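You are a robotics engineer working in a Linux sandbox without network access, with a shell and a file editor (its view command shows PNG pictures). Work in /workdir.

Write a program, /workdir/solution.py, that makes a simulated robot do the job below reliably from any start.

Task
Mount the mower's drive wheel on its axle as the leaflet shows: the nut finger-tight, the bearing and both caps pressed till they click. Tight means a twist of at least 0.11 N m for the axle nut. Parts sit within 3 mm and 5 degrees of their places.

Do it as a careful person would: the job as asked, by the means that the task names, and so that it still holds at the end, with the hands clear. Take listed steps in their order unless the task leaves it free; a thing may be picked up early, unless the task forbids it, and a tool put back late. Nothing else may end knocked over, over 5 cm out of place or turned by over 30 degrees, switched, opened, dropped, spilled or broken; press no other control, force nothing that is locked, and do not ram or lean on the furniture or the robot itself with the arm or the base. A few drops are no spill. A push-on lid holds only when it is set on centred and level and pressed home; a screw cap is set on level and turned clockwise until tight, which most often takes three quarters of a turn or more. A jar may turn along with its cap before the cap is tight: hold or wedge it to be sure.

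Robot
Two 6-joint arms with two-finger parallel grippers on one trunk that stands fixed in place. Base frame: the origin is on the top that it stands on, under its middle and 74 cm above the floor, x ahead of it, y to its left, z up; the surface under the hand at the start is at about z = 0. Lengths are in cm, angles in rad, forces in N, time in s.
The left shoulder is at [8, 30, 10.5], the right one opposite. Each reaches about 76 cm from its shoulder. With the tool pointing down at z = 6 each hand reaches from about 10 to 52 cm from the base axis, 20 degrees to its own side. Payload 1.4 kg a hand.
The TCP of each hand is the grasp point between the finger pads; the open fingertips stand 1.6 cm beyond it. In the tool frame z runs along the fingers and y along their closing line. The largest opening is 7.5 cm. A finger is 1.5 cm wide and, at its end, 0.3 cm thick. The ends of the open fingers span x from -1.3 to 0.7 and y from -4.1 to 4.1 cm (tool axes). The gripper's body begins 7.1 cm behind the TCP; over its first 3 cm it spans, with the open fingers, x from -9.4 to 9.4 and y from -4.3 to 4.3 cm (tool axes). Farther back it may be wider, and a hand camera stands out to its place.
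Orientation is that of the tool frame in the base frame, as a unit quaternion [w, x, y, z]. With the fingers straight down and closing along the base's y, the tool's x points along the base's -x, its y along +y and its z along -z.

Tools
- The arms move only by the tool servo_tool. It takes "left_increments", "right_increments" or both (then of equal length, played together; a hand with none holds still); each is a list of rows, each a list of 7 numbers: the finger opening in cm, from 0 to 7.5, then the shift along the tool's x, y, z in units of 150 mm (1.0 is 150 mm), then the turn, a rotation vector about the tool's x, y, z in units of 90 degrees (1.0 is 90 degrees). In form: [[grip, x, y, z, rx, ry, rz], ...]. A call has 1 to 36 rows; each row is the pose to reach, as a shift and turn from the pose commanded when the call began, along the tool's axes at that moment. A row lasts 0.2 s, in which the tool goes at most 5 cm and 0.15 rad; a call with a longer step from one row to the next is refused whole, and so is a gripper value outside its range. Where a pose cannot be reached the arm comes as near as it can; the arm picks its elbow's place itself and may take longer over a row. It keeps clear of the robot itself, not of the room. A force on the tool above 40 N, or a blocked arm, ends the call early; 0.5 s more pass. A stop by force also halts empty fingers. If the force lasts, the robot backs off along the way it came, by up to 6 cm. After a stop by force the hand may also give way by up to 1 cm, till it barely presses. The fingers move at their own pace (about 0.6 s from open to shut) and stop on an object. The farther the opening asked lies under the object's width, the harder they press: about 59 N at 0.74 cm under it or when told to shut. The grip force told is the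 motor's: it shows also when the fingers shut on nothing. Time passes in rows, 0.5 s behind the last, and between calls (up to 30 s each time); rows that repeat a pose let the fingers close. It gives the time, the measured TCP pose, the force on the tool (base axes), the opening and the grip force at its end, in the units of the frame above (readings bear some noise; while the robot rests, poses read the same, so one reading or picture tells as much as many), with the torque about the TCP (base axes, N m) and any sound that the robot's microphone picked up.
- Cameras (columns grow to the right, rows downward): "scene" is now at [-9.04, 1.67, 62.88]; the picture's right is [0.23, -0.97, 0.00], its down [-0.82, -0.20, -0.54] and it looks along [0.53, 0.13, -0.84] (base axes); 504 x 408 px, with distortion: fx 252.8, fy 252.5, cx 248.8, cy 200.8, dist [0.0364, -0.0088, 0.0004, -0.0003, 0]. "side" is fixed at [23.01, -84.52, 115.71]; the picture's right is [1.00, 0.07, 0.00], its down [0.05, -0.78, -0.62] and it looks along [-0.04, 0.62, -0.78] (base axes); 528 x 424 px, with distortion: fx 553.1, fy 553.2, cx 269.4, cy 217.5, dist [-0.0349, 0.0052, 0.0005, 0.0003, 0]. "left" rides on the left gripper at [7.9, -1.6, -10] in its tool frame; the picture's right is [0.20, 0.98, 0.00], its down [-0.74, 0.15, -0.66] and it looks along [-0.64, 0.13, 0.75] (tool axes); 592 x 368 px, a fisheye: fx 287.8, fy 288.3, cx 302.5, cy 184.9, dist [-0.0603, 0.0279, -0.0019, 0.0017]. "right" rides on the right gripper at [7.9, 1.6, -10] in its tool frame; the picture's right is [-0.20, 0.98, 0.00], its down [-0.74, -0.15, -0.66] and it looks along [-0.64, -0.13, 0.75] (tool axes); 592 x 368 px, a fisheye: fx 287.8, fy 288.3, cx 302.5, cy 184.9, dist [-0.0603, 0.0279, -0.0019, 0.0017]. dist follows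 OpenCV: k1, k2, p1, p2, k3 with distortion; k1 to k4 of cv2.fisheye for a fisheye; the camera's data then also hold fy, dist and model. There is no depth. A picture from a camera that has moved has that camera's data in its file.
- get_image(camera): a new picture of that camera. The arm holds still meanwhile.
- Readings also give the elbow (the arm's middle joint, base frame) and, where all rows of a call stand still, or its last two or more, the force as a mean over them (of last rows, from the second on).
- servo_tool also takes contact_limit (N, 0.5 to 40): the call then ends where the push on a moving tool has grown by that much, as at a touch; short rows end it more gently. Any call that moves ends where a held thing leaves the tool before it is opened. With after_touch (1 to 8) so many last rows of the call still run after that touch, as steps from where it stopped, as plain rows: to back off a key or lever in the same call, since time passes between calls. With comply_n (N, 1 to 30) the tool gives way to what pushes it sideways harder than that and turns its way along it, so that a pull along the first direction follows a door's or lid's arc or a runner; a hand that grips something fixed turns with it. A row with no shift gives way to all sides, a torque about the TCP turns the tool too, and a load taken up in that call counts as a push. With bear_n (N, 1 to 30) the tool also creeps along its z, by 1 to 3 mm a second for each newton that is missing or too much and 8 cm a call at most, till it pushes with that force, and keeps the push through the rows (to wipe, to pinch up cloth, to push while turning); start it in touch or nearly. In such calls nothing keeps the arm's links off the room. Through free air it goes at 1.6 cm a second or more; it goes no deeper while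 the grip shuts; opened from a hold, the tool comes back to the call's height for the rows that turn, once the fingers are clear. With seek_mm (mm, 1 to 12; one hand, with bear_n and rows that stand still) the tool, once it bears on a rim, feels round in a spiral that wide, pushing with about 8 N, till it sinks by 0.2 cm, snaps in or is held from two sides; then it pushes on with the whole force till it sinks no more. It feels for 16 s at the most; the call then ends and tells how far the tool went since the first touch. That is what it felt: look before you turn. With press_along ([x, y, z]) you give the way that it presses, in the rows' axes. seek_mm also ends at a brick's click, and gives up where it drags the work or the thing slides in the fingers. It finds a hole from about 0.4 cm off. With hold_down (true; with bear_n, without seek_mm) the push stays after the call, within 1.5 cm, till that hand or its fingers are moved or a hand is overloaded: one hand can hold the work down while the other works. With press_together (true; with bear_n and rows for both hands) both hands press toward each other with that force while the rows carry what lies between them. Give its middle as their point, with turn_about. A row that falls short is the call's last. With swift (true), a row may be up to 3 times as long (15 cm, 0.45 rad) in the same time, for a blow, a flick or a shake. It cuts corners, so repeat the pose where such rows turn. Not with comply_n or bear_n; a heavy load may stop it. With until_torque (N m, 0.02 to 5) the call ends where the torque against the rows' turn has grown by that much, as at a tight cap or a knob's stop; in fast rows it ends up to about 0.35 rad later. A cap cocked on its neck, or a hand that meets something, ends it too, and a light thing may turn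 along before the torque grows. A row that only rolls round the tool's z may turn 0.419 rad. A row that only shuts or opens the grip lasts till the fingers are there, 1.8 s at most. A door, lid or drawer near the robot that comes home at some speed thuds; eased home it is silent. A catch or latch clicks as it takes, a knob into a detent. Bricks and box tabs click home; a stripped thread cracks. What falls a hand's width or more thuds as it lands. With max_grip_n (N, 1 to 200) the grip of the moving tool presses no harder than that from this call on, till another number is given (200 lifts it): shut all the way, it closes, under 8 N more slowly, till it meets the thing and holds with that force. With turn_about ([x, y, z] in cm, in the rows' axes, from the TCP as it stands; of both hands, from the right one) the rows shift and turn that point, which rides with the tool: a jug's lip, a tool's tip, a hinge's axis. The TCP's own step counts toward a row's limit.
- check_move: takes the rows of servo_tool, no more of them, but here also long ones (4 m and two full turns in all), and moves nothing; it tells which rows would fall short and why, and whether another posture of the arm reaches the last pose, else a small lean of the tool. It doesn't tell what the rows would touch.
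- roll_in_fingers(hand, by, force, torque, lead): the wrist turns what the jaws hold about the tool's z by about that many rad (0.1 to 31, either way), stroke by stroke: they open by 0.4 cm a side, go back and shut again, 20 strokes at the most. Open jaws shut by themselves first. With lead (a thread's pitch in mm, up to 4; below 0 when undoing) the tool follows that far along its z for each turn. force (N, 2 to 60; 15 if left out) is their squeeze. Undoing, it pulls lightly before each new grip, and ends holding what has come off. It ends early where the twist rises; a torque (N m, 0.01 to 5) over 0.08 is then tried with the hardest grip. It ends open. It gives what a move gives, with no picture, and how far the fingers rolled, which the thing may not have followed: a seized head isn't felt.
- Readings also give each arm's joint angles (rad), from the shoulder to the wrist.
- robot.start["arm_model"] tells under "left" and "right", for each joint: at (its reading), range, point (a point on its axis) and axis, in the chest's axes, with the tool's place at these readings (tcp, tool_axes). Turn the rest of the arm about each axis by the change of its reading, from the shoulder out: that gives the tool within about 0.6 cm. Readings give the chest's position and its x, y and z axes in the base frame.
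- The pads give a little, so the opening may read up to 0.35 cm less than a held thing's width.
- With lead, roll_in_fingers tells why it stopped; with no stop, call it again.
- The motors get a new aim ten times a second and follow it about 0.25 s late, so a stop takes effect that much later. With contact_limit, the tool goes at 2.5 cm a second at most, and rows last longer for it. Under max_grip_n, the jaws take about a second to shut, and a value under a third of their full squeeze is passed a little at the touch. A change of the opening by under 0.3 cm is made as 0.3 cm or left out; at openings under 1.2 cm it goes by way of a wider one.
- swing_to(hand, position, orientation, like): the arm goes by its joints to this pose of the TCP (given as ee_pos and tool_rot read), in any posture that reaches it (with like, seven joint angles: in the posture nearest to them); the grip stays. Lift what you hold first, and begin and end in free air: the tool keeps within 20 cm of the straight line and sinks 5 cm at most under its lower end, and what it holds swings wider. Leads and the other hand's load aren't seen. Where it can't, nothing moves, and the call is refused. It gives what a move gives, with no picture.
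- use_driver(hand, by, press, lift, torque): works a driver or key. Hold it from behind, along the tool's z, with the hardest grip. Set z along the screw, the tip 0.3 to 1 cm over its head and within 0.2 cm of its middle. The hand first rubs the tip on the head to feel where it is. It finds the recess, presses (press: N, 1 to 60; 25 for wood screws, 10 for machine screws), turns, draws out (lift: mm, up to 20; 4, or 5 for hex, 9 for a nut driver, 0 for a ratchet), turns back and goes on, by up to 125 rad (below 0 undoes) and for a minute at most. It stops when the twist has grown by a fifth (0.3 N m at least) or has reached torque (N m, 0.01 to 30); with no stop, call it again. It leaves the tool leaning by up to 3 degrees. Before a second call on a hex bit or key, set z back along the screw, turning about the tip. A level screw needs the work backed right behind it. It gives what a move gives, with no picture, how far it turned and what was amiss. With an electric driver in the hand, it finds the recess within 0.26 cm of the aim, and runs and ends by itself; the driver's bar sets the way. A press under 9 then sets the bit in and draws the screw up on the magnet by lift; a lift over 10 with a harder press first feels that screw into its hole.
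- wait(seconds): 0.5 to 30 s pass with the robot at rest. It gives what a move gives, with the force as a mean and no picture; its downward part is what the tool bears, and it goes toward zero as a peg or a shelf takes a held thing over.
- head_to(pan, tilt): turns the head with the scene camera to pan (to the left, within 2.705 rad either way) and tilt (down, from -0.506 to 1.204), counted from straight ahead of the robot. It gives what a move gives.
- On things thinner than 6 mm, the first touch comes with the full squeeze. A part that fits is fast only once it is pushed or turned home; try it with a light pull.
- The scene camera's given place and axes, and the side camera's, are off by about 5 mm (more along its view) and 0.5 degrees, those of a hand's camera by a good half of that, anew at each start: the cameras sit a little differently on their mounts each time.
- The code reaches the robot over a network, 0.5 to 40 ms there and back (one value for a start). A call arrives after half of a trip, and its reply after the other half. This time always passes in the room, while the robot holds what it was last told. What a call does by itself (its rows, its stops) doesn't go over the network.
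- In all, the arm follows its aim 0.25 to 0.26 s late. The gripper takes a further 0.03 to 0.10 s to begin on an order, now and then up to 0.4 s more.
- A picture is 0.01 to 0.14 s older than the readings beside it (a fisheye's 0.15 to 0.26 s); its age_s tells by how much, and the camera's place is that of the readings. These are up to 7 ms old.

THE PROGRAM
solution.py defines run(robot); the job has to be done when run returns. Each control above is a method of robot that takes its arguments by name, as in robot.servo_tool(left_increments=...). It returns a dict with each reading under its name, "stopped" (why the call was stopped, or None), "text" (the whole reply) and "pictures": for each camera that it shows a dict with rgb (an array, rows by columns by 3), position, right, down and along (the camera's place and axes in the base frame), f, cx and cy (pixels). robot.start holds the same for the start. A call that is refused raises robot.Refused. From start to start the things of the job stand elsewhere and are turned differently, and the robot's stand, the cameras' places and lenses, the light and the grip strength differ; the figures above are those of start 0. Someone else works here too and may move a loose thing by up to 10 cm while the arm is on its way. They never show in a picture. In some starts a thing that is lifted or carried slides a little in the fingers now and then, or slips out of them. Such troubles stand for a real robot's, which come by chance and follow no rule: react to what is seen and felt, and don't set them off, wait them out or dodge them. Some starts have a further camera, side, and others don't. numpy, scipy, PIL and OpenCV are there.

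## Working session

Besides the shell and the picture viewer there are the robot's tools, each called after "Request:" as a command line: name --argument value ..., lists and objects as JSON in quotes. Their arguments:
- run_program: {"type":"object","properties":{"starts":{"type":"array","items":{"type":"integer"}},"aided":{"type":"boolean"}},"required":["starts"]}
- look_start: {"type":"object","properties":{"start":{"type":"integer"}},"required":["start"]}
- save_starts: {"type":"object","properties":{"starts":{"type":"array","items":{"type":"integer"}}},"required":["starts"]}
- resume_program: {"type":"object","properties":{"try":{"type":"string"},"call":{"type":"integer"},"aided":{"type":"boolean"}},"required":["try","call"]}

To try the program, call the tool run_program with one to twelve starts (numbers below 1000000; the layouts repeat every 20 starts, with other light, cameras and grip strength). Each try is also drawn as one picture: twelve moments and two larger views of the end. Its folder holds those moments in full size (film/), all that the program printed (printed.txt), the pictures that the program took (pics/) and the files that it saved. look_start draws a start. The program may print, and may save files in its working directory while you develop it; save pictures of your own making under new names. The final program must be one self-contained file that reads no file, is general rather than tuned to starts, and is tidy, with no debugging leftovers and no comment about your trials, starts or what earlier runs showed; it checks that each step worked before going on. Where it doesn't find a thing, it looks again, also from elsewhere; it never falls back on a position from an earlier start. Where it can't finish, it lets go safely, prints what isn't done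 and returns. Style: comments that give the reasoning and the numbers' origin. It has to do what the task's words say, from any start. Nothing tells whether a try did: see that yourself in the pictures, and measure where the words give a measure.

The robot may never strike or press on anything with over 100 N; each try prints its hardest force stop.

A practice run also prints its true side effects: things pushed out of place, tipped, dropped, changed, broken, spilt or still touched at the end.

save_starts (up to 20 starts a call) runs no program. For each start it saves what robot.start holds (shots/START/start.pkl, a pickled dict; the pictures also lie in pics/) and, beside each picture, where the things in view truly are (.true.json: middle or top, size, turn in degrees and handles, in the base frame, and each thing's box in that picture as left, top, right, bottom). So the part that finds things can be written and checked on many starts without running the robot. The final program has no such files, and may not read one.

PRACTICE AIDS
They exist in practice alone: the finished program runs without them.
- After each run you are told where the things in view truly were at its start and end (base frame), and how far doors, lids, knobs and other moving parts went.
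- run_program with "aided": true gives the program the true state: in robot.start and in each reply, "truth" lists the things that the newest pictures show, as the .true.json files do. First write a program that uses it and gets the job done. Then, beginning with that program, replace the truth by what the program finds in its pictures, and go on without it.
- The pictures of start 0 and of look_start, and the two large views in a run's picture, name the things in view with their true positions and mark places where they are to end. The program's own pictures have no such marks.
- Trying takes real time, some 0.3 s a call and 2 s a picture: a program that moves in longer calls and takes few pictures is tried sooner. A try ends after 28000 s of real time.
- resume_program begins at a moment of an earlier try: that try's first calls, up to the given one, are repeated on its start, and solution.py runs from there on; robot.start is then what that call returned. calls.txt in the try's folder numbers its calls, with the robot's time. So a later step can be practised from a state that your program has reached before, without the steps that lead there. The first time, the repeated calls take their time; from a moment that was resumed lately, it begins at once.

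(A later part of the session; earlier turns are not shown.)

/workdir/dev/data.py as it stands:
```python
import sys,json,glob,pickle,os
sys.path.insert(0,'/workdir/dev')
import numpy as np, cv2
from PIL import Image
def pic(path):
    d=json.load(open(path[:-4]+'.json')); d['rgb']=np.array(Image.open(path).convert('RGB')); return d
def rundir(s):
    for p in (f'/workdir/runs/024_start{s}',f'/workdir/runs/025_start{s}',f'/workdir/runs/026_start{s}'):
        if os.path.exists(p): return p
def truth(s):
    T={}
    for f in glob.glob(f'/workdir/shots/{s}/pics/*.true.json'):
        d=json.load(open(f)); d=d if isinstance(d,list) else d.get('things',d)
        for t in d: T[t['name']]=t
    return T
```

```bash
cd /workdir; cat src/e_finding.py src/f_bench.py
```

```text
# ---------------------------------------------------------------- finding things by their colour

STEP = 2 * CELL
GRID = np.stack(np.meshgrid(*(c + STEP * np.arange(n // 2) for c, n in zip(MAP_CORNER, MAP_SHAPE)), 0., indexing='ij'), -1)[:, :, 0]
# Each part's mean colour against the wood (see Plan), and how far that varies with view and gloss.
COLOURS = {SHIELD: ((-.21, -.20, -.45), (.04, .04, .15)), GEAR: ((-.17, -.15, -.3), (.05, .05, .25)),
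           PINION_CAP: ((.3, .52, .25), (.13, .22, .22)), WHEEL: ((-.22, -.19, .53), (.05, .05, .22)),
           BEARING: ((-.17, -.14, .12), (.04, .04, .24)), NUT: ((0., .48, -.14), (.06, .17, .3)),
           HUB_CAP: ((1.05, -.21, -.15), (.25, .08, .4))}


def ramp(value, zero, one):
    return np.clip((value - zero) / (one - zero), 0, 1)


def mean_over(values, weights, inner, outer):
    """Weighted mean over a ring (radii in cm) round each cell, and the share of the ring that had weight."""
    a = STEP * np.arange(-int(outer / STEP) - 1, int(outer / STEP) + 2)
    r = np.hypot(a, a[:, None])
    kernel = ramp(r, outer + STEP / 2, outer - STEP / 2) * (ramp(r, inner - STEP / 2, inner + STEP / 2) if inner else 1)
    kernel, weights = np.float32(kernel / kernel.sum()), np.float32(weights)
    share = cv2.filter2D(weights, -1, kernel)
    return cv2.filter2D(values * weights[..., None], -1, kernel) / np.maximum(share, .02)[..., None], share


def peaks(values, apart):
    return values >= cv2.dilate(np.float32(values), np.ones((2 * int(apart / STEP) + 1,) * 2)) - 1e-6


class Plan:
    """A picture laid flat on the bench.

    Colours are logarithms (red over green, green over blue, brightness) counted from those of the
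    bare wood, which makes them independent of the light and of the camera's colour cast."""

    def __init__(self, cam, known=()):
        self.cam, self.eye = cam, cam.pose[:3, 3]
        light = np.log(cv2.GaussianBlur(cam.rgb, (0, 0), 1.2 if cam.fisheye else .6) + 4)
        tones = np.dstack([light[..., 0] - light[..., 1], light[..., 1] - light[..., 2], light.mean(-1)])
        uv = cam.project(GRID)
        self.seen = cam.sees(uv) & (norm(GRID - self.eye, axis=-1) < 2.6 * self.eye[2])
        self.seen &= sample(cam.cover(known), uv, cv2.INTER_NEAREST) == 0
        # The wood is the reddest large surface before the robot.
        ahead = sample(tones, uv)[self.seen & (norm(GRID - (10, 0, 0), axis=-1) < 62) & (GRID[..., 0] > -10)]
        if len(ahead):
            tones -= np.median(ahead[ahead[:, 0] > np.percentile(ahead[:, 0], 90) - .15], axis=0)
        self.tones = sample(tones, uv)
        # Grey things and walls lie 0.2 under the wood in red; the pegboard is 0.2 yellower.
        red, yellow, _ = cv2.split(cv2.GaussianBlur(tones, (0, 0), 1.))
        pegboard = cv2.GaussianBlur((yellow - red).clip(-.2, .25), (0, 0), 2.5) > .105
        self.wood_pixels = np.uint8((red > -.125) & (red < .2) & (np.abs(yellow - red) < .2) & ~pegboard)
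        self.wood = self.seen & (sample(self.wood_pixels, uv, cv2.INTER_NEAREST) > 0)

    def beneath(self, cell, height):
        """The place (x, y) of something this high that covers a cell."""
        return (self.eye + (cell - self.eye) * (1 - height / self.eye[2]))[..., :2]

    def spots(self, part):
        """Patches of the part's size and colour with wood round them, as (likeness, place)."""
        colour, give = np.array(COLOURS[part])
        height = part.height * (1 if part is WHEEL else .6)      # the wheel shows by its light top
        radius = part.radius / (1 - height / self.eye[2])
        inside, visible = mean_over(self.tones, self.seen, 0, .8 * radius)
        clear = radius + .6 * part.height + .5
        around, wood = mean_over(self.tones, self.wood, clear, clear + 2)
        wood += .75 * (1 - mean_over(self.tones, self.seen, clear, clear + 2)[1])    # what is hidden may be wood
        seen, wanted = (inside - around) / give, colour / give
        strength = seen @ wanted / (wanted @ wanted)
        likeness = ramp(wood, .5, .97) * ramp(visible, .3, .85) * ramp(strength, .3, .6)
        likeness *= np.exp(-((seen - wanted) ** 2).sum(-1) / 10)
        found = peaks(strength * (likeness > .03), part.radius + 1) & (likeness > .03)
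        return list(zip(likeness[found], self.beneath(GRID[found], height)))

    def board(self):
        """The best fit of the base round the reddest patches: one of them is its arm."""
        red = mean_over(self.tones * self.seen[..., None], np.ones_like(self.seen), 0, 4.5)[0][..., 0]
        found = peaks(red, 5) & (red > .1)
        tries = []
        for middle in self.beneath(GRID[found][np.argsort(-red[found])[:4]], ARM_TOP):
            for yaw in rad(np.arange(0, 360, 4)):
                T = flat(*middle, yaw) @ flat(-SHAFT_X / 2, 0)
                tries.append(scan(self.cam, T, base_edges(self.cam.eye(T)), lattice(1.6, .4)))
        if tries:
            return Fit(self.cam, base_edges, max(tries, key=lambda t: t[0])[1], np.r_[1, 1, .01, rad([.05, .05, 3])], (3, 2, 1.5))


def map_clutter(plans, bodies):
    """How high the things on and round the bench may be, leaving out these known bodies.

    A ray that ends on wood met nothing on its way, so whatever stands on a cell ends under the
    lowest such ray. What is out of sight is taken to be free over a cell, and for a whole cell to
    be like the nearest one in sight."""
    levels = np.array([0, 1, 2, 3.5, 5, 7, 9, 12, 15, 19, 24, 30, 38, 50])
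    seen, free = np.zeros((2, len(levels) - 1) + GRID.shape[:2], bool)
    for plan in plans:
        # Small patches of wood colour are pictures on a leaflet or glints on a can.
        _, labels, sizes, _ = cv2.connectedComponentsWithStats(cv2.morphologyEx(plan.wood_pixels, cv2.MORPH_OPEN, np.ones((4, 4))))
        bare = np.uint8((labels > 0) & (sizes[labels, cv2.CC_STAT_AREA] > 500)) | plan.cam.cover(bodies)
        for k, z in enumerate(levels[:-1]):
            uv = plan.cam.project(GRID + z * UP)
            sees = plan.cam.sees(uv)
            seen[k] |= sees
            free[k] |= sees & (sample(bare, uv, cv2.INTER_NEAREST) > 0)
    heights = levels[np.logical_and.accumulate(seen & ~free).sum(0)]
    heights = heights[tuple(distance_transform_edt(~seen[0], return_distances=False, return_indices=True))]
    heights = cv2.morphologyEx(np.float32(heights), cv2.MORPH_OPEN, np.ones((2, 2)))       # drops specks of grain
    return heights.repeat(2, 0).repeat(2, 1)


# ---------------------------------------------------------------- what is on the bench

LOOSE = np.r_[[1.] * 3, [rad(3)] * 3]            # how far a fit may move a thing that is only roughly known
SURE = np.r_[[.15] * 3, [rad(.4)] * 3]           # ... and one that is known from the calibrated arm
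FITS = .55                                       # share of edges that a true fit has; on bare wood it is 0.2


def outward(arm, bearing, radius, z, turn=np.eye(4)):
    """A tool pose this far out from the arm's foot, with the least lean that reaches it, or None."""
    T = flat(*arm.foot, bearing) @ frame((radius, 0, z)) @ turn @ DOWN
    poses = leaned(T, np.array(bearing), rad(np.arange(0, 60, 4)))
    reached = arm.reach(poses)[1] > .06
    return poses[reached.argmax()] if reached.any() else None


def locate(cam, part, pose, reach, turns=(0,), give=.3):
    """Fits a part that stands level within `reach` of a pose, turned by about one of `turns`."""
    pose = scan(cam, pose, part.edges(cam.eye(pose)), lattice(reach, max(.07, reach / 30)))[1]
    tries = [scan(cam, T, part.edges(cam.eye(T)), lattice(.21, .07)) for T in pose @ frame(turn=np.outer(turns, UP))]
    return Fit(cam, part.edges, max(tries, key=lambda t: t[0])[1], np.r_[[give] * 3, rad([.5, .5, 4 if part.repeat else .01])])


class Bench:
    """The robot with what it knows of the bench: the base, the parts and the room to move."""

    def __init__(self, robot):
        self.robot, self.reply, self.clicks = robot, robot.start, 0
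        self.arms = [Arm(self, side, robot.start) for side in ('left', 'right')]
        self.main = self.busy = None     # the arm that mounts; the arm that is not parked
        self.base = None
        self.last_look = None            # the main arm's angles, and the base's pose before its camera then
        self.places, self.mounted = {}, set()                # where the loose parts lie; those that are on their seats
        self.sightings = {part: [] for part in PARTS}        # (likeness, place) from all pictures
        self.misses = {part: [] for part in PARTS}           # places where a close look did not find it
        self.overview, self.movables = [], []                # the head's first pictures and the parts in them
        self.clutter = np.zeros(MAP_SHAPE, np.float32)
        self.bare = np.zeros(GRID.shape[:2], bool)           # where wood has been seen

    def call(self, name, **arguments):
        try:
            reply = getattr(self.robot, name)(**arguments)
        except self.robot.Refused as refusal:
            raise Trouble(f'{name} was refused: {refusal}') from None
        if 'left_ee_pos' in reply:
            self.reply = reply
        self.note(name, arguments, reply)  # DBG
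        self.clicks += 'snap' in str(reply.get('heard'))
        return reply

    def seat(self, part):
        """Where a part belongs. Counting from the last close look takes out the arm's error thereabouts."""
        base = self.main.camera_pose(self.last_look[0]) @ self.last_look[1] if self.last_look else self.base.pose
        return base @ part.place

    def fixtures(self):
        """Bodies of the low, fixed things: the feet of pole and arms, the base and what is mounted on it."""
        bodies = [np.r_[ring(6, 0), ring(5, 2)]] + [box((-4.7, 4.7), (-10.5, 10.5), (0, .5)) + (*arm.foot, 0) for arm in self.arms]
        if self.base:
            bodies += [put(self.base.pose, body) for body in (
                box(BOARD_X, BOARD_Y, (0, BOARD_TOP)), np.r_[ring(.6, 0), ring(.6, AXLE_TOP)],
                ring(.6, SHAFT_TOP) + (SHAFT_X, 0, 0), ring(1.6, BOARD_TOP + 1.6) + (3.4, -11.3, 0))]    # the last: the lever's knob
        return bodies + [body for part in self.mounted for body in part.bodies(self.base.pose @ part.place)]

    def heights(self, arm, without=None):
        """The height map of all that this arm has to keep clear of."""
        other, = (a for a in self.arms if a is not arm)
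        bodies = self.fixtures() + other.bodies() + [ring(5, 15) + (*arm.foot, 0), box((-16, 0), (-2, 2), [50])]     # with the pole
        bodies += [body for part, place in self.places.items() if part is not without for body in part.bodies(place.pose)]
        heights = self.clutter.copy()
        for body in bodies:
            paint(heights, body)
        return heights

    def park(self, arm):
        """Draws an arm in and turns it as far to its own side as the room allows."""
        heights, points = self.heights(arm), hand_points(arm.grip)
        poses = np.array([outward(arm, np.sign(arm.foot[1]) * rad(a), 20, 15) for a in range(75, -1, -15)])
        travel(arm, poses[(overlap(swollen(heights, 3.5), poses, points) + np.arange(6) / 10).argmin()], heights)
        self.busy = None

    def use(self, arm):
        """Gives one arm the bench: the other stands aside."""
        if self.busy not in (arm, None):
            self.park(self.busy)
        self.busy = arm

    # ---- finding things

    def look_around(self):
        for pan in (0, .8, -.8):
            self.call('head_to', pan=pan, tilt=.95)
            cam = Camera(self.call('get_image', camera='scene')['pictures']['scene'])
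            cam.hide(body for arm in self.arms for body in arm.bodies(.7))
            self.record(None, cam)  # DBG
            yield cam

    def look_everywhere(self):
        """Pictures from ever more places: from the hand as it is, from the head, then from both hands all round."""
        if self.busy:
            yield self.busy.look()
        yield from self.look_around()
        for arm in self.arms:
            heights = self.heights(arm)
            for bearing in np.sign(arm.foot[1]) * rad([60, 30, 0, -35, -70, -105]):
                goal = outward(arm, bearing, 20, 16)
                if goal is not None and overlap(swollen(heights, 2), goal, hand_points(7.5)) == 0:
                    self.use(arm)
                    arm.grip = 7.5
                    travel(arm, goal, self.heights(arm))
                    yield arm.look()
        if self.busy:
            self.park(self.busy)
        yield from self.look_around()

    def search(self, cam):
        """Notes whatever looks like a part in a picture."""
        plan = Plan(cam, self.fixtures())
        self.bare |= plan.wood
        for part in PARTS:
            if part not in self.mounted:
                self.sightings[part] += [(likeness, at) for likeness, at in plan.spots(part)
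                                         if min(norm(at - arm.foot) for arm in self.arms) < 64]
        return plan

    def best_guess(self, part):
        """The likeliest sighting; one that another part fits better or that was tried in vain counts less."""
        def worth(likeness, at):
            rival = any(l > likeness and norm(p - at) < 1.5 for other in PARTS if other not in self.mounted
                        for l, p in self.sightings[other] if other is not part)
            return likeness * (.8 if rival else 1) * .5 ** sum(norm(p - at) < 2 for p in self.misses[part])
        return max(((worth(*s), s[1]) for s in self.sightings[part]), key=lambda s: s[0], default=(0, None))

    def believe(self, part, at):
        self.log('believe', part.name, np.round(at, 1), round(self.best_guess(part)[0], 2))  # DBG
        self.places[part] = Place(*at)
        self.movables += part.bodies(flat(*at), 1.)

    def find(self, part):
        """Settles on a place for a part; the longer the search, the weaker a sighting will do."""
        if part in self.places:
            return
        pictures = self.look_everywhere()
        for enough in np.linspace(.75, .05, 20):
            if self.best_guess(part)[0] > enough:
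                self.believe(part, self.best_guess(part)[1])
                self.clutter = map_clutter(self.overview, self.fixtures() + self.movables)
                return
            cam = next(pictures, None)
            if cam:
                self.search(cam)
        raise Trouble(f'the {part.name} is nowhere to be seen')

    def take_stock(self):
        for part in PARTS:
            worth, at = self.best_guess(part)
            if worth > .7 and part not in self.places:
                self.believe(part, at)
        self.clutter = map_clutter(self.overview, self.fixtures() + self.movables)

    def survey(self):
        """Maps the bench with the arms in two postures, finds the base, and calibrates both arms on it."""
        self.overview, views = [self.search(cam) for cam in self.look_around()], []
        self.take_stock()
        for arm in self.arms:            # each arm hides its own corner from the head, so it looks there before it parks
            side = np.sign(arm.foot[1])
            travel(arm, outward(arm, side * rad(-15), 20, 16, flat(0, 0, side * rad(70))), self.heights(arm))
            views.append((arm, arm.look()))
            self.search(views[-1][1])
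            self.take_stock()
            self.park(arm)
        self.overview += [self.search(cam) for cam in self.look_around()]
        for cam in chain([self.overview[i].cam for i in (3, 4, 5, 0, 1, 2)], self.look_everywhere()):
            fit = Plan(cam).board()
            if fit and fit.share > .7 and fit.seen > .7:
                break
        else:
            raise Trouble('the base with the axle is nowhere to be seen')
        self.show(cam, 'board', fit)  # DBG
        # From here on all places are counted as this picture has them.
        self.base = Place(*fit.pose[:2, 3], yaw_of(fit.pose), spread=(.05, .05, rad(1)))
        self.take_stock()
        other, self.main = sorted(self.arms, key=lambda arm: -norm(arm.foot - self.base.at[:2]))
        views += self.measure_arm(other, Place(*self.base.at, spread=self.base.spread))
        views += self.measure_arm(self.main, self.base)
        # With the base masked out and the arms calibrated, all pictures are gone through once more.
        self.sightings, self.places, self.movables = {part: [] for part in PARTS}, {}, []
        self.overview = [self.search(plan.cam) for plan in self.overview]
        for arm, cam in views:
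            self.search(arm.placed(cam))
        self.take_stock()

    # ---- close looks

    def measure_arm(self, arm, base):
        """Looks at the base from several sides to learn how the arm differs from its readings; gives the pictures."""
        self.use(arm)
        heights, cams, axle = self.heights(arm), [], base.pose[:3, 3]
        distance = norm(axle[:2] - arm.foot)
        for back, aside, z, yaw, lean, tip in ((0, 0, 15, 0, 0, 0), (5, 0, 20, 0, 25, 0), (0, 5, 14, -20, 0, 12),
                                               (0, 0, 13.5, -70, 0, 0), (10, 0, 12, 0, 0, 0), (0, 0, 13.5, 70, 0, 0)):
            turn = frame((0, aside, 0), rad([-tip, -lean, 0])) @ flat(0, 0, rad(yaw) * (1 if distance < 42 else .5))
            goal = outward(arm, arm.bearing(axle), max(min(distance, 38) - back, 17), z, turn)
            if goal is None or overlap(swollen(heights, 1.5), goal, hand_points(7.5)) > 0:
                continue
            travel(arm, goal, heights)
            cam = arm.look()
            cams.append(cam)
            wide = not arm.views
            tries = [scan(cam, base.pose @ flat(0, 0, yaw), base_edges(cam.eye(base.pose)), lattice(5. if wide else 1.6, .2), 2)
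                     for yaw in rad([-9, -6, -3, 0, 3, 6, 9] if wide else [-1.5, 1.5])]
            fit = Fit(cam, base_edges, max(tries, key=lambda t: t[0])[1], LOOSE, (8, 6, 4, 3, 2, 1.5))
            self.show(cam, 'base', fit)  # DBG
            if fit.share > FITS:
                arm.learn(cam, fit, base)
                self.see_fingers(arm, cam)
                arm.calibrate()
        if arm is self.main and not arm.views:
            raise Trouble('the hand camera does not make out the base')
        return [(arm, cam) for cam in cams]

    def see_fingers(self, arm, cam):
        """The fingers' outline tells how the camera really sits on its mount."""
        cam.hidden[:] = 0
        model = finger_edges(cam.opening)
        start = scan(cam, cam.tool, model, lattice(.7, .05, (-.5, -.25, 0, .25, .5)))[1]
        fit = Fit(cam, lambda eye: model, start, np.r_[[.3] * 3, [rad(.1)] * 3])
        self.show(cam, 'fingers', fit)  # DBG
        if fit.share > .65:
            arm.learn(cam, fit, None)

    def sight(self, arm, part, first):
        """Checks that a loose part lies under the hand, and corrects its place."""
        cam, place = arm.look(), self.places[part]
        if first:
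            fit = locate(cam, part, place.pose, 2.3 + part.radius / 4, np.arange(0, part.repeat + .01, rad(5)))
        else:
            fit = locate(cam, part, place.pose, .5)
        self.show(cam, part.name, fit)  # DBG
        if fit.share < FITS or fit.seen < .4:
            self.misses[part].append(self.places.pop(part).at[:2])
            self.search(cam)
            raise Trouble(f'the {part.name} is not where it was seen')
        if first:
            place = self.places[part] = Place(*fit.pose[:2, 3], yaw_of(fit.pose), spread=(1, 1, .2))
        arm.learn(cam, fit, place)
        arm.calibrate()

    def see_load(self, arm, cam, sideways=.05):
        """Where the part really sits in the fingers: it may have slid, most likely downward."""
        part, pose = arm.load, cam.tool @ arm.hold
        if not arm.holds:
            raise Trouble(f"the {part.name} is not gripped: the opening is {arm.read('opening')} cm")
        spread = np.r_[sideways, sideways, .15, rad([1, 1, 3 if part.repeat else .01])]
        slid = scan(cam, pose, part.edges(cam.eye(pose)), np.outer(np.arange(-.8, .2, .04), UP))[1]
        fit = max((Fit(cam, part.edges, start, spread) for start in (pose, slid)), key=lambda fit: fit.share)
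        self.log('  load moved', np.round(twist(inv(pose) @ fit.pose) * [1, 1, 1, 57.3, 57.3, 57.3], 2), 'opening', cam.opening)  # DBG
        self.show(cam, 'held ' + part.name, fit)  # DBG
        if fit.share > .4:
            arm.hold = inv(cam.tool) @ fit.pose

    def see_assembly(self, cam, doubtful=None):
        """Learns from a picture how the base (or the wheel that covers it) really stands before the main hand."""
        arm = self.main
        if arm.load:
            cam.hide(arm.load.bodies(cam.tool @ arm.hold, .1))
        place, edges, above = np.eye(4), base_edges, PARTS
        if WHEEL in self.mounted and WHEEL is not doubtful:
            place, edges, above = WHEEL.place, WHEEL.edges, [BEARING, NUT, HUB_CAP]
            cam.hide([put(self.base.pose, np.r_[ring(.7, AXLE_TOP - 2), ring(.7, AXLE_TOP)])])
        cam.hide(body for part in above if part in self.mounted for body in part.bodies(self.seat(part), .15))
        fit = Fit(cam, edges, self.base.pose @ place, SURE, (6, 4, 3, 2, 1.5))
        self.log('  seat moved', np.round(twist(inv(self.base.pose @ place) @ fit.pose) * [1, 1, 1, 57.3, 57.3, 57.3], 2), fit.agree.sum())  # DBG
        self.show(cam, 'seat', fit)  # DBG
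        if fit.share > .5 and fit.agree.sum() > 25:
            self.last_look = cam.angles, inv(cam.pose) @ fit.pose @ inv(place)
```

```bash
cd /workdir; cat src/g_job.py; cat dev/drv_full.py; cat dev/ed.py dev/lg.sh build.py
```

```text
# ---------------------------------------------------------------- the job

ATTEMPTS = 7                         # for each part
PITCH, NUT_TURNS = .15, 6            # the nut runs free for six turns, then stops hard
TIGHT = .33                          # N m as read: three times what is asked, as up to 0.1 of it is the wrist's friction


def grasp_pose(tips, yaw, lean=0.):
    """The tool in a part's frame: fingertips astride its axis at this height, tipped about the closing line."""
    yaw, lean = np.broadcast_arrays(yaw, lean)
    tips = frame(np.multiply.outer(tips + .65 * np.sin(lean), UP), np.multiply.outer(yaw, UP))
    return tips @ frame(turn=np.multiply.outer(lean, [0, -1, 0])) @ DOWN @ frame(-TIP * UP)


def spun(T, angles):
    return T @ frame(turn=np.multiply.outer(angles, UP))


def cheapest(options, price):
    return options[np.unravel_index(price.argmin(), price.shape)]


def strain(arm, poses, rises, heights, points):
    """A price for working at these tool poses and the given heights above them: joints near their ends, little room."""
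    q, room = arm.reach(np.stack([raised(poses, rise) for rise in rises]))
    price = np.where(room.min(0) > .02, 1 / (room.min(0).clip(0) + .05) + 1.5 * np.abs(q[0, ..., 5]), np.inf)
    can = np.isfinite(price)
    for margin, weight in ((.25, 100), (1., 12), (2.5, 1.5)):
        price[can] += weight * overlap(swollen(heights, margin), poses[can], points)
    return price


class Job(Bench):
    def __init__(self, robot):
        super().__init__(robot)
        self.nut_turns = NUT_TURNS       # those still to go
        self.ready = False               # whether the held part is gripped so that it can be mounted
        self.tries = 0                   # how often the present part has been set on
        self.done = []

    def seat_strain(self, part, tools):
        return strain(self.main, tools, (0, AXLE_TOP + 1 - part.seat), self.heights(self.main, part), hand_points(part.opening - 1))

    # ---- fetching a part

    def grasps(self, arm, part):
        """The ways to grip a part (by lean and by turn) with the price of picking it up so."""
        leans = rad([0, 8, 16, 24, 32, 40])[:, None]
        yaws = np.pi / 2 + np.arange(0, 2 * np.pi - .01, np.pi / 3 if part is NUT else np.pi / 12)      # the nut by its flats
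        grasps = grasp_pose(part.tips, yaws, leans)
        points = np.r_[hand_points(part.opening), np.linspace(TIP * UP, MOUNTS[arm.side][:3, 3], 12)]      # with the line of sight
        price = strain(arm, self.places[part].pose @ grasps, (0, part.height - part.tips + 3), self.heights(arm, part), points)
        return grasps, price + np.degrees(leans) / 3

    def leeway(self, part, at):
        """How much more room than the hand needs will be left at a place once shield and wheel overhang the board."""
        needs = {SHIELD: 0, WHEEL: SHIELD.radius, GEAR: SHIELD.radius + 3, PINION_CAP: SHIELD.radius + 3}.get(part, WHEEL.radius + 5)
        return norm(at - self.base.at[:2], axis=-1) - part.radius - needs

    def spare_places(self, arm, part):
        """Free patches of bench where the main arm can work with its fingers straight down, with their prices."""
        spots = lattice(42, 3)[:, :2] + self.main.foot
        distance = norm(spots - self.main.foot, axis=1)
        free = np.uint8(self.heights(arm, part) == 0) & cv2.dilate(np.uint8(self.bare), np.ones((3, 3))).repeat(2, 0).repeat(2, 1)
        room = CELL * cv2.distanceTransform(free, cv2.DIST_L2, 5)[cells(spots)] - part.radius
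        good = (distance > 19) & (distance < 41) & (spots[:, 0] > 6 + part.radius) & (room > 1.2) & (self.leeway(part, spots) > 1)
        price = np.abs(distance - 27) / 2 + 1.5 * (6 - room).clip(0) + norm(spots - self.base.at[:2], axis=1) / 5
        if arm is self.main:             # the middle of the bench is kept free for handing over
            price += 5 * (np.abs(spots[:, 1]) < 14)
        else:
            good &= norm(spots - arm.foot, axis=1) < 48
        best = np.flatnonzero(good)[np.argsort(price[good])[:40]]
        return frame(np.c_[spots, 0 * distance][best]), price[best]

    def choose(self, part, arms, direct):
        """Arm and grasp for a part, and whether it is fit for mounting. `direct` demands that or rules it out (None: as it suits)."""
        options = []
        if self.main in arms and direct is not False:
            grasps, price = self.grasps(self.main, part)
            placing = self.seat_strain(part, self.seat(part) @ grasps)
            placing -= np.nan_to_num(placing[:3].min(), posinf=0)
            # Only the shield must go on at one turn; the nut is turned with the fingers straight down.
            price = price + (placing if part is SHIELD else placing.min(1, keepdims=True))
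            price[1 if part is NUT else 3:] = np.inf
            options.append((price.min(), self.main, cheapest(grasps, price), True))
        if not direct and not (options and options[0][0] < 25):
            for arm in arms:
                grasps, price = self.grasps(arm, part)
                spots, comfort = self.spare_places(arm, part)
                putting = strain(arm, spots[:, None, None] @ grasps[:, ::2], (0, 3), self.heights(arm, part), hand_points(part.opening))
                price = price + (putting.min(2) + comfort[:, None]).min(0, initial=np.inf)[:, None]
                options.append((price.min(), arm, cheapest(grasps, price), False))
        self.log('choose', part.name, [(round(o[0]), o[1].side, o[3]) if o[0] < 1e9 else None for o in options])  # DBG
        price, *choice = min(options, key=lambda option: option[0])
        if not np.isfinite(price):
            self.misses[part].append(self.places.pop(part).at[:2])
            raise Trouble(f'the {part.name} lies out of reach')
        return choice

    def take(self, part, direct=None):
        """Picks a part up with the hand that suits."""
        self.find(part)
        above = part.height - part.tips + .7             # the fingertips clear its top
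        arm, grasp, _ = self.choose(part, [arm for arm in self.arms if arm.views], direct)
        self.use(arm)
        arm.grip = part.opening
        travel(arm, raised(self.places[part].pose @ grasp, above + 2.3), self.heights(arm))
        self.sight(arm, part, True)
        _, grasp, self.ready = self.choose(part, [arm], direct)          # now its place and turn are known
        travel(arm, raised(self.places[part].pose @ grasp, above + 1), self.heights(arm))
        arm.settle(raised(self.places[part].pose @ grasp, above), .2, 2)
        self.sight(arm, part, False)
        self.pick(arm, part, grasp)

    def fetch(self, part):
        """Gets a part into the main hand, if need be by way of a spare place."""
        self.take(part)
        if not self.ready:
            self.put_down(self.busy)
            self.use(self.main)
            self.take(part, True)

    def make_room(self, part):
        """Lays a part farther off if it would be shut in where it lies."""
        if self.busy and self.busy.load:
            return self.put_down(self.busy)
        self.find(part)
        if self.leeway(part, self.places[part].at[:2]) < 0:
            self.take(part, False)
            self.put_down(self.busy)

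    def pick(self, arm, part, grasp):
        place = self.places[part]
        arm.settle(place.pose @ grasp, .1)
        arm.fingers(0)
        arm.load, arm.hold = part, inv(arm.pose) @ place.pose
        self.see_load(arm, arm.look(), .2)
        del self.places[part]
        for seen in self.sightings.values():
            seen[:] = [s for s in seen if norm(s[1] - place.at[:2]) > part.radius + 1]
        self.sightings[part].clear()
        arm.lift(3)
        self.see_load(arm, arm.look())

    def let_go(self, arm, rise):
        arm.fingers(arm.read('opening') + 1.3)
        arm.load = None
        arm.lift(rise)

    def put_down(self, arm):
        """Lays the held part on a spare place."""
        part, heights = arm.load, self.heights(arm)
        spots, price = self.spare_places(arm, part)
        targets = spun(spots[:, None], rad(np.arange(0, 360, 20)))
        price = price[:, None] + strain(arm, targets @ inv(arm.hold), (0, 3), heights, hand_points(part.opening))
        if part is SHIELD:               # turned about as it will be mounted
            price += 2 * np.abs(wrap(yaw_of(targets) - self.base.at[2]))
        if not np.isfinite(price).any():
            raise Trouble(f'there is no room to put the {part.name} down')
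        target = cheapest(targets, price)
        travel(arm, raised(target @ inv(arm.hold), 2.5), heights)
        self.see_load(arm, arm.look())
        self.lower(arm, target, [1.3, .6], True)
        self.lower(arm, target, [-.3])
        pose = arm.pose @ arm.hold
        self.places[part] = Place(*pose[:2, 3], yaw_of(pose))
        self.let_go(arm, part.height - part.tips + 2.5)

    # ---- setting a part on

    def lower(self, arm, seat, heights, steer=False):
        """Takes the held part down through these heights over a seat; gives the height that it got to."""
        for height in heights:
            goal = seat @ frame(height * UP) @ inv(arm.hold)
            arm.line(goal, .5, rest=1)
            self.log(f'  lower {height:.2f} at', np.round(twist(inv(seat) @ arm.pose @ arm.hold) * [1, 1, 1, 57.3, 57.3, 57.3], 2), 'F', arm.read('force'))  # DBG
            if steer:
                arm.steer(arm.reach(goal)[0], .6)
        return self.height(arm, seat)

    def height(self, arm, seat):
        return (inv(seat) @ arm.pose @ arm.hold)[2, 3]

    def hover(self, part):
        """Brings the held part over its seat, just clear of where it enters; gives that seat as the hand sees it."""
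        arm, turn = self.main, 0.
        if part is not SHIELD:
            turns = rad(np.arange(0, 360, 10))
            tools = spun(self.seat(part), turns) @ inv(arm.hold)
            price = self.seat_strain(part, tools)
            if part is NUT:              # with the wrist wound back for a long first stroke
                price -= 4 * arm.reach(tools)[0][:, 5].clip(None, 1.8)
            turn = cheapest(turns, price)
        over = max(part.entry + 2.2, AXLE_TOP + 1 - part.seat if part in (WHEEL, HUB_CAP) else 0)
        travel(arm, raised(spun(self.seat(part), turn), over) @ inv(arm.hold), self.heights(arm))
        # Going down in short steps keeps the joints' friction one-sided, so that it can be steered out.
        for gaps in ([1.7, 1.25, .9], [.6, .35]):
            cam = arm.look()
            self.see_load(arm, cam)
            self.see_assembly(cam)
            seat = spun(self.seat(part), turn)
            self.lower(arm, seat, part.entry + np.array(gaps), True)
        return seat

    def rub(self, seat, height, radius, turn=0.):
        """Circles the held part round under a light push, so that it drops in if it sits on a rim."""
        arm, a = self.main, np.linspace(0, 2 * np.pi, 13)
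        circle = frame(np.c_[radius * np.cos(a), radius * np.sin(a), 0 * a + height], np.outer(turn * np.sin(a), UP))
        poses = seat @ np.r_[circle, [frame(height * UP)]] @ inv(arm.hold)
        arm.follow(arm.reach(poses)[0], .2, .02, rest=1)
        self.log(f'  rub {radius} {turn:.2f} at', np.round(twist(inv(seat) @ arm.pose @ arm.hold) * [1, 1, 1, 57.3, 57.3, 57.3], 2), 'F', arm.read('force'))  # DBG

    def slide_on(self, seat, entry, rubs):
        """Takes the held part past the height where it enters."""
        arm, low = self.main, max(entry - 1.1, -.5)
        self.lower(arm, seat, [entry - .1, low])
        for rub in [*rubs, None]:
            if self.height(arm, seat) < entry - .5:
                return
            if rub:
                self.rub(seat, low, *rub)
        raise Trouble(f'the {arm.load.name} does not slide on')

    def press(self):
        """Presses ever harder (the fits take 5 to 25 N) and tells whether it clicked."""
        arm = self.main
        for force in (10, 16, 22, 28, 34):
            if self.clicks:
                break
            arm.bear(force)
            self.log('  press', force, np.round(twist(arm.pose), 2), 'F', arm.read('force'), arm.read('torque'), 'clicks', self.clicks)  # DBG
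        arm.bear(1)
        return self.clicks > 0

    def set_on(self, part):
        """Puts the held part on its seat and lets go; the caps are pressed home in the same grip."""
        arm, seat = self.main, self.hover(part)
        self.clicks = 0
        if part.entry > .5 and part is not NUT:
            self.slide_on(seat, part.entry, [(.3,), (.5,), (.75,)])
        else:                            # these enter too little to tell it by their height
            self.lower(arm, seat, part.entry + np.array([0, -.4, -.9]))
            if self.tries > 1:
                self.rub(seat, part.entry - .9, .45)
        if part is SHIELD:               # its side hole has to pass over the shaft
            self.lower(arm, seat, [SHAFT_TOP - part.seat + 1.5, SHAFT_TOP - part.seat + .5], True)
            self.slide_on(seat, SHAFT_TOP - part.seat, [(0, rad(2.5)), (0, rad(6))])
        if part is NUT:
            return self.start_nut(seat)
        # The bearing is let go 0.6 cm early, where the fingertips meet the hub; it drops the rest.
        rest = .6 if part is BEARING else 0
        height = self.lower(arm, seat, [rest - .6])
        for _ in range(2):
            if height > rest + .5:       # the wheel's teeth may sit on the pinion's
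                self.rub(seat, rest - .4, .2, rad(8))
                height = self.height(arm, seat)
        if height > rest + .5:
            raise Trouble(f'the {part.name} stops {height:.1f} cm over its seat')
        if part in (PINION_CAP, HUB_CAP) and not self.press() and self.tries < 3:
            raise Trouble(f'the {part.name} does not click')
        self.let_go(arm, max(AXLE_TOP - part.seat, part.height) - part.tips - rest + 1.5)

    def inspect(self, part):
        """Looks at the assembly from over the axle; gives the part's pose if it is on its seat, else None."""
        arm = self.main
        self.use(arm)
        self.mounted.add(part)
        arm.grip = 7.5
        travel(arm, outward(arm, arm.bearing(self.base.pose[:3, 3]), norm(self.base.at[:2] - arm.foot), 13.5), self.heights(arm))
        cam = arm.look()
        self.see_assembly(cam, part)
        pose = self.seat(part)
        if part in (BEARING, NUT):       # these may still stand up to 1 cm high
            pose = scan(arm.placed(cam), pose, part.edges(cam.eye(pose)), np.outer(np.arange(0, 1.1, .04), UP))[1]
        fit = locate(arm.placed(cam), part, pose, .25, np.arange(0, part.repeat + .01, rad(5)) if part is not SHIELD else [0], .1)
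        self.show(cam, 'seated ' + part.name, fit)  # DBG
        self.log('  seated', np.round(twist(inv(self.seat(part)) @ fit.pose) * [1, 1, 1, 57.3, 57.3, 57.3], 2))  # DBG
        if fit.share > .45:
            return fit.pose
        self.mounted.remove(part)

    def press_top(self, part):
        """Presses a seated part home with the fingertips, which for the bearing stand astride the axle."""
        arm, seat = self.main, self.seat(part)
        grasps = grasp_pose(part.height, rad(np.arange(0, 360, 10)))
        arm.hold = inv(cheapest(grasps, self.seat_strain(part, seat @ grasps)))
        arm.grip = 1.9 if part is BEARING else 0.
        travel(arm, raised(seat, 3) @ inv(arm.hold), self.heights(arm))
        self.lower(arm, seat, [2.3, 1.8, 1.3, .9], True)
        self.lower(arm, seat, [.3, -.6])
        clicked = self.press()
        arm.lift(3)
        if not clicked:
            raise Trouble(f'the {part.name} does not click')

    # ---- the nut

    def stroke(self, nut, start, end, pace=.12, **options):
        """Turns the hand about the nut's axis, clockwise from above for growing angles."""
        arm = self.main
        q, room = arm.reach(spun(nut, -np.linspace(start, end, 13)) @ inv(arm.hold))
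        if room.min() < 0:
            raise Trouble('the wrist cannot turn so far')
        arm.follow(q, turn=pace, rest=1, **options)
        self.log(f'  stroke {np.degrees(start):.0f} {np.degrees(end):.0f}', np.round(twist(inv(nut) @ arm.pose @ arm.hold) * [1, 1, 1, 57.3, 57.3, 57.3], 2), arm.read('force'), arm.read('torque'), arm.read('opening'), 'j5', np.round(arm.angles[5], 2), np.round((arm.aim - arm.angles)[5] * 1e3))  # DBG

    def start_nut(self, seat):
        """Gives the nut half a turn under a light push, and lets go once a light pull shows that it has caught."""
        arm = self.main
        nut = raised(seat, self.height(arm, seat))
        self.stroke(raised(nut, -.5), 0, np.pi)
        nut = spun(nut, -np.pi)
        if self.lower(arm, nut, [1.2]) > .45:
            raise Trouble('the axle nut has not caught its thread')
        self.lower(arm, nut, [0])
        self.let_go(arm, 2.5)
        self.nut_turns = NUT_TURNS - .5

    def tighten(self, seen):
        """Runs the nut down in strokes of a third of a turn, then draws it up by its torque."""
        arm, sweep, angle = self.main, rad(120), 0.
        arm.hold = inv(grasp_pose(NUT.tips + .05, np.pi / 2))
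        flats = spun(self.seat(NUT), yaw_of(inv(self.seat(NUT)) @ seen) + rad(np.arange(0, 360, 60)))
        seat = cheapest(flats, np.abs(arm.reach(flats @ inv(arm.hold))[0][:, 5] - sweep / 2))
        nut = raised(seat, PITCH * max(self.nut_turns, 0))
        arm.grip = 3.3
        travel(arm, raised(nut, 2.5) @ inv(arm.hold), self.heights(arm))
        self.lower(arm, nut, [1.5, .7, 0], True)
        for _ in range(5 * NUT_TURNS):
            arm.fingers(0)
            if abs(arm.read('opening') - NUT.width) > .4:
                raise Trouble('the axle nut is not between the fingers')
            try:                         # the arm halts 0.25 s late, so the last turns go slowly
                self.stroke(raised(nut, -.15), angle, sweep, .12 if self.nut_turns > 1.9 else .03, until_torque=.15)
            except Trouble:
                if self.draw_up():
                    return self.let_go(arm, 3)
                angle = min(-yaw_of(inv(nut) @ arm.pose @ arm.hold), sweep)
                continue
            self.nut_turns, angle = self.nut_turns - 1 / 3, 0.
            nut = raised(seat, PITCH * max(self.nut_turns, 0))
            arm.fingers(3.3)
            self.stroke(nut, sweep, 0)
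            arm.steer(arm.reach(nut @ inv(arm.hold))[0], .4)
        raise Trouble('the axle nut does not come tight')

    def draw_up(self):
        """Turns the gripped nut on in small steps, each worth 0.1 N m on a tight nut; tells whether it got tight."""
        arm = self.main
        here, arm.lag = arm.pose, np.zeros(6)
        for angle in np.arange(2, 16) * .012:
            arm.follow([arm.reach(spun(here, angle))[0]], rest=3)
            self.log('  draw', round(angle, 3), arm.read('torque'), arm.read('opening'), np.round((arm.aim - arm.angles)[5] * 1e3))  # DBG
            if arm.read('torque')[2] > TIGHT and abs(arm.read('opening') - NUT.width) < .4:
                arm.follow([arm.angles], rest=1)
                return True
        return False

    # ---- the steps in their order

    def recover(self):
        """Gets the working hand free after a mishap, keeping a part only if it is well gripped."""
        arm = self.busy
        if arm is None:
            return
        arm.follow([arm.angles - arm.lag], rest=1)
        if not arm.holds:
            arm.load = None
            arm.fingers(max(arm.read('opening') + 1.3, 3))
        pose = arm.pose
        lowest = (pose @ arm.hold)[2, 3] if arm.load else pose[2, 3] - TIP
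        at_axle = self.base and norm(pose[:2, 3] - self.base.at[:2]) < 7
        arm.lift(np.clip((AXLE_TOP + 1 if at_axle else 4) - lowest, .5, 8))

    def persist(self, step, part):
        """Repeats a step until it works. Each attempt begins from how things stand after the last."""
        self.tries = self.clicks = 0
        for attempt in range(ATTEMPTS):
            try:
                if attempt:
                    self.recover()
                return step(part)
            except Trouble as trouble:
                print('Trouble:', trouble)
                self.log('TROUBLE', part.name, trouble)  # DBG
        raise Trouble(f'no attempt with the {part.name} worked')

    def mount(self, part):
        """One step of the leaflet."""
        if self.busy and self.busy.load and not self.ready:
            self.put_down(self.busy)
        pose = self.inspect(part) if self.tries and not self.main.load else None
        if pose is None:
            if not self.main.load:
                self.fetch(part)
            self.tries += 1
            self.ready = self.tries % 2 == 1             # after two tries in one grip it is gripped anew
            self.set_on(part)
            pose = self.inspect(part)
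        if pose is None:
            raise Trouble(f'the {part.name} is not on its seat')
        if part is NUT:
            self.tighten(pose)
        elif part in (PINION_CAP, BEARING, HUB_CAP) and not self.clicks:
            self.press_top(part)
        self.done.append(part)

    def withdraw(self):
        """Leaves the hands empty and clear of the work."""
        self.recover()
        if self.busy and self.busy.load:
            self.put_down(self.busy)
        if self.busy:
            self.park(self.busy)


def run(robot):
    job = Job(robot)
    try:
        job.survey()
        job.save('surveyed')  # DBG
        for part in [WHEEL, *PARTS[1:]]:                 # the wheel first: it is tall enough to be in a hand's way
            job.persist(job.make_room, part)
        for part in PARTS:
            job.save('before_' + part.name.replace(' ', '_'))  # DBG
            job.persist(job.mount, part)
    except Trouble as trouble:
        print('Stopped:', trouble)
    try:
        job.withdraw()
    except Trouble as trouble:
        print('The hands could not be put away:', trouble)
    left = [part.name for part in PARTS if part not in job.done]
    print('Not mounted: ' + ', '.join(left) if left else 'The drive wheel is mounted.')
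import sys
sys.path.insert(0,'/workdir/dev')
from dbg import *
ST['limit']=1800
def sub(p,pairs):
    p='/workdir/src/'+p; s=open(p).read()
    for a,b in pairs:
        assert s.count(a)==1,(p,a,s.count(a))
        s=s.replace(a,b)
    open(p,'w').write(s)
def between(p,a,b,new):
    p='/workdir/src/'+p; s=open(p).read(); assert s.count(a)==1,(a,s.count(a)); i=s.index(a); j=s.index(b,i+1) if b else len(s)
    open(p,'w').write(s[:i]+new+s[j:])
#!/bin/bash
# lg.sh run from to [n]
grep -v -e "calibrate" -e "  fit .* held" -e " seat:" -e "stopped: None {}" /workdir/runs/$1/log.txt | cut -c1-${W:-190} | awk "/$2/,/${3:-zzzz}/" | head -${4:-70}
import glob,sys,re
src=''.join(open(f).read() for f in sorted(glob.glob('/workdir/src/[a-z]_*.py')))
open('/workdir/dev/core.py','w').write(src)
if 'final' in sys.argv:
    out=''.join(l for l in src.splitlines(True) if not l.rstrip().endswith('# DBG'))
    open('/workdir/solution.py','w').write(out)
```

```bash
cd /workdir; cat dev/dbg.py; cat dev/dry.py | head -80; ls runs | tail -20; ls shots | head -30; nproc
```

```text
import sys,pickle,time,os,json
sys.path.insert(0,'/workdir/dev')
import core
from core import *
np.set_printoptions(suppress=True,precision=3,linewidth=220)
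Part.__reduce__=lambda s:(part_named,(s.name,))
def part_named(n): return [p for p in core.PARTS if p.name==n][0]
ST=dict(f=None,calls=0,shots=0,n=0,truth={},t0=time.time())
def log(self,*a):
    if ST['f'] is None: ST['f']=open('log.txt','w')
    print(f"[{ST['calls']} {self.reply['time_s']:.0f}s]",*a,file=ST['f'],flush=True)
def note(self,name,args,reply):
    ST['calls']+=1
    if time.time()-ST['t0']>ST.get('limit',900): raise SystemExit('real-time guard')
    for t in reply.get('truth') or []: ST['truth'][t['name']]=t
    if name=='get_image': return
    extra={k:v for k,v in reply.items() if not k.startswith(('left','right','chest','head','time','text','truth','pict','stopped','arm_m'))}
    if reply.get('stopped') or extra or name not in('servo_tool','head_to') or any(k for k in args if not k.endswith('increments')):
        log(self,'   call',name,{k:v for k,v in args.items() if not k.endswith('increments')},'stopped:',reply.get('stopped'),extra)
def record(self,arm,cam):
    ST['shots']+=1; os.makedirs('cams',exist_ok=True)
    d=dict(cam.__dict__); d['rgb']=cam.rgb.astype(np.uint8); d.pop('hidden'); d['side']=arm.side if arm else 'scene'; d['truth']=dict(ST['truth'])
    if arm: d.update(error=arm.error.copy(),load=arm.load and arm.load.name,hold=arm.hold)
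    cam.number=ST['shots']; pickle.dump(d,open(f"cams/{ST['shots']:03d}.pkl",'wb'))
def show(self,cam,tag,fit,zoom=None):
    ST['n']+=1; os.makedirs('fits',exist_ok=True)
    log(self,f"  fit {ST['n']} pic {getattr(cam,'number',0)} {tag}: share {fit.share:.2f} seen {fit.seen:.2f}",np.round(twist(fit.pose)*[1,1,1,57.3,57.3,57.3],2))
    uv=cam.project(fit.points); lo=np.clip(uv.min(0)-25,0,[500,300]).astype(int); hi=np.clip(uv.max(0)+25,lo+20,cam.rgb.shape[1::-1]).astype(int)
    sc=min(5,560/(hi-lo)[0],400/(hi-lo)[1])
    im=cv2.resize(np.clip(cam.rgb[lo[1]:hi[1],lo[0]:hi[0],::-1]*1.4,0,255).astype(np.uint8),None,fx=sc,fy=sc,interpolation=cv2.INTER_CUBIC)
    seen=cam.sees(uv)
    for u,ok,s in zip(uv,fit.agree,seen):
        if np.abs(u).max()<3000: cv2.circle(im,tuple(np.round((u-lo+.5)*sc-.5).astype(int).tolist()),1,(0,255,0) if ok else (255,0,255) if s else (255,128,0),-1)
    if cam.fisheye: im=im[::-1,::-1]
    cv2.imwrite(f"fits/{ST['n']:03d}_{tag.replace(' ','_')}.png",im)
    pickle.dump((getattr(cam,'number',0),tag,inv(cam.pose)@fit.pose,cam.hidden.astype(bool),fit.share),open(f"fits/{ST['n']:03d}.pkl",'wb'))
def save(job,name):
    r,job.robot=job.robot,None; rep=job.reply; job.reply={k:v for k,v in rep.items() if k!='pictures'}
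    pickle.dump((job,ST['calls'],ST['truth']),open(f'state_{name}.pkl','wb')); job.robot=r; job.reply=rep
    job.log('== saved',name,'at call',ST['calls'],'real',round(time.time()-ST['t0']))
def load(robot,path):
    job,ST['calls'],ST['truth']=pickle.load(open(path,'rb')); job.robot=robot; return job
Bench.log=log; Bench.note=note; Bench.record=record; Bench.show=show; Bench.save=save
def tr(job,name):
    t=ST['truth'][name]; job.log('TRUTH',name,t['centre'],t['yaw'],t['tilt'],t['foot_top_z'])
def cheat(job,part):
    job.call('get_image',camera='scene'); t=ST['truth'][part.name]; job.places[part]=Place(*t['centre'][:2],rad(t['yaw']+{SHIELD:90,NUT:30}.get(part,0)))
def fetch(job,part):
    for k in range(3):
        try: return job.fetch(part)
        except Trouble as e:
            job.log('TROUBLE',e); a=job.busy; a.line(raised(a.wanted,2)); cheat(job,part)
def peek(job,part):
    job.busy.look(); tr(job,part.name)
import sys; sys.path.insert(0,'/workdir/dev')
from data import *
import core,time
from core import *
np.set_printoptions(suppress=True,precision=2,linewidth=220)
V='-v' in sys.argv
class Fake:
    class Refused(Exception): pass
    def __init__(s,n):
        s.n=n; s.start=pickle.load(open(f'/workdir/shots/{n}/start.pkl','rb')); s.r={k:v for k,v in s.start.items() if k!='pictures'}; s.shots=0; s.calls=0; s.pan=0
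    def head_to(s,pan,tilt): s.pan=pan; return dict(s.r)
    def get_image(s,camera):
        s.shots+=1
        if s.shots<=3 or s.n==12: return {'pictures':s.start['pictures']}
        return {'pictures':{'scene':pic(rundir(s.n)+'/pics/%s_scene.png'%{0:'007',.8:'009',-.8:'005'}[s.pan])}}
    def servo_tool(s,**k):
        s.calls+=1; side='left' if 'left_increments' in k else 'right'; rows=np.array(k[side+'_increments']); arm=[a for a in s.job.arms if a.side==side][0]
        P=np.r_[[np.eye(4)],nudge(rows[:,1:]*ROW_UNITS)]; st=twist(inv(P[:-1])@P[1:])
        if norm(st[:,:3],axis=1).max()>5 or norm(st[:,3:],axis=1).max()>.15: raise s.Refused(f'long row {norm(st[:,:3],axis=1).max():.1f} {norm(st[:,3:],axis=1).max():.2f}')
        q=arm.aim
        for p in P[1:]: q=arm.inverse(arm.forward(arm.aim)@p,q)[0]
        q=q-arm.lag; T=arm.forward(q); a=np.zeros(7); a[JOINTS]=q
        s.r=dict(s.r); s.r.update({side+'_ee_pos':T[:3,3].tolist(),side+'_tool_rot':np.roll(Rotation.from_matrix(T[:3,:3]).as_quat(),1).tolist(),side+'_joint angles':a.tolist(),side+'_opening':rows[-1,0] or s.job.current.width-.1,'stopped':None})
        return s.r
out=[]
def log(self,*a):
    if V: print(*a)
    if a[0] in('choose','TROUBLE'): out.append(' '.join(map(str,a[1:])).replace("'",'').replace('True','T').replace('False','F').replace(', ',',').replace('left','L').replace('right','R'))
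    if a[0]=='  travel' and a[2]>400: out.append(f'!travel {a[2]} {a[3][-1]}')
Bench.log=log; Bench.note=Bench.record=Bench.show=Bench.save=lambda *a:None
class Dry(Job):
    def measure_arm(s,arm,base):
        s.use(arm); heights=s.heights(arm); axle=base.pose[:3,3]; distance=norm(axle[:2]-arm.foot); n=0
        for back, aside, z, yaw, lean, tip in ((0, 0, 15, 0, 0, 0), (5, 0, 20, 0, 25, 0), (0, 5, 14, -20, 0, 12),(0, 0, 13.5, -70, 0, 0), (10, 0, 12, 0, 0, 0), (0, 0, 13.5, 70, 0, 0)):
            turn = frame((0, aside, 0), rad([-tip, -lean, 0])) @ flat(0, 0, rad(yaw) * (1 if distance < 42 else .5))
            goal = outward(arm, arm.bearing(axle), max(min(distance, 38) - back, 17), z, turn)
            if goal is None or overlap(swollen(heights, 1.5), goal, hand_points(7.5)) > 0: continue
            n+=1
        out.append(f'{arm.side}:{n}'); arm.views=[1]
    def find(s,part):
        if part not in s.places:
            s.believe(part,np.array(s.T[part.name]['centre'][:2])); s.clutter=map_clutter(s.overview,s.fixtures()+s.movables); out.append('?'+part.name)
    def sight(s,arm,part,first):
        if first and part not in s.got:
            t=s.T[part.name]; s.places[part]=Place(*t['centre'][:2],rad(t['yaw']+{SHIELD:90,NUT:30}.get(part,0))); s.got.add(part)
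    def see_load(s,*a): pass
    def see_assembly(s,*a): pass
    def press(s): s.clicks=1; return True
    def start_nut(s,seat):
        s.stroke(seat,0,np.pi); s.let_go(s.main,2.5)
    def tighten(s,seen):
        arm=s.main; arm.hold = inv(grasp_pose(NUT.tips + .05, np.pi / 2)); sweep=rad(120)
        flats = spun(s.seat(NUT), rad(np.arange(0, 360, 60))); seat = cheapest(flats, np.abs(arm.reach(flats @ inv(arm.hold))[0][:, 5] - sweep / 2))
        travel(arm, raised(seat, 3.3) @ inv(arm.hold), s.heights(arm)); s.stroke(seat,0,sweep); arm.lift(3)
    def inspect(s,part):
        arm=s.main; s.mounted.add(part); arm.grip=7.5
        travel(arm, outward(arm, arm.bearing(s.base.pose[:3, 3]), norm(s.base.at[:2] - arm.foot), 13.5), s.heights(arm)); return s.seat(part)
Arm.look=lambda s:None
for n in [int(a) for a in sys.argv[1:] if a!='-v']:
    t=time.time(); r=Fake(n); job=r.job=Dry(r); job.T=truth(n); job.got=set(); out.clear()
    for p in PARTS: job.T.setdefault(p.name,dict(centre=[57.1,-54],yaw=0))
    try:
        job.survey(); out.append('park '+str([round(np.degrees(a.bearing(a.pose[:3,3]))) for a in job.arms]))
        for p in PARTS[1:]: job.current=p; job.persist(job.make_room,p)
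        for p in PARTS: job.current=p; out.append('|'); job.persist(job.mount,p)
        job.withdraw()
    except Trouble as e: out.append('STOP '+str(e))
    txt=' '.join(out)
    for p in PARTS: txt=txt.replace(p.name+' [','[')
    print(n,txt,r.calls,round(time.time()-t),flush=True)
025_start7
025_start8
025_start9
026_start11
026_start12
026_start13
026_start14
026_start15
026_start16
026_start17
026_start18
026_start19
027_start3
028_start0
028_start1
028_start12
028_start9
029_start9
030_start9
031_start9
0
1
10
11
12
13
14
15
16
17
18
19
2
3
4
5
6
7
8
9
2
```

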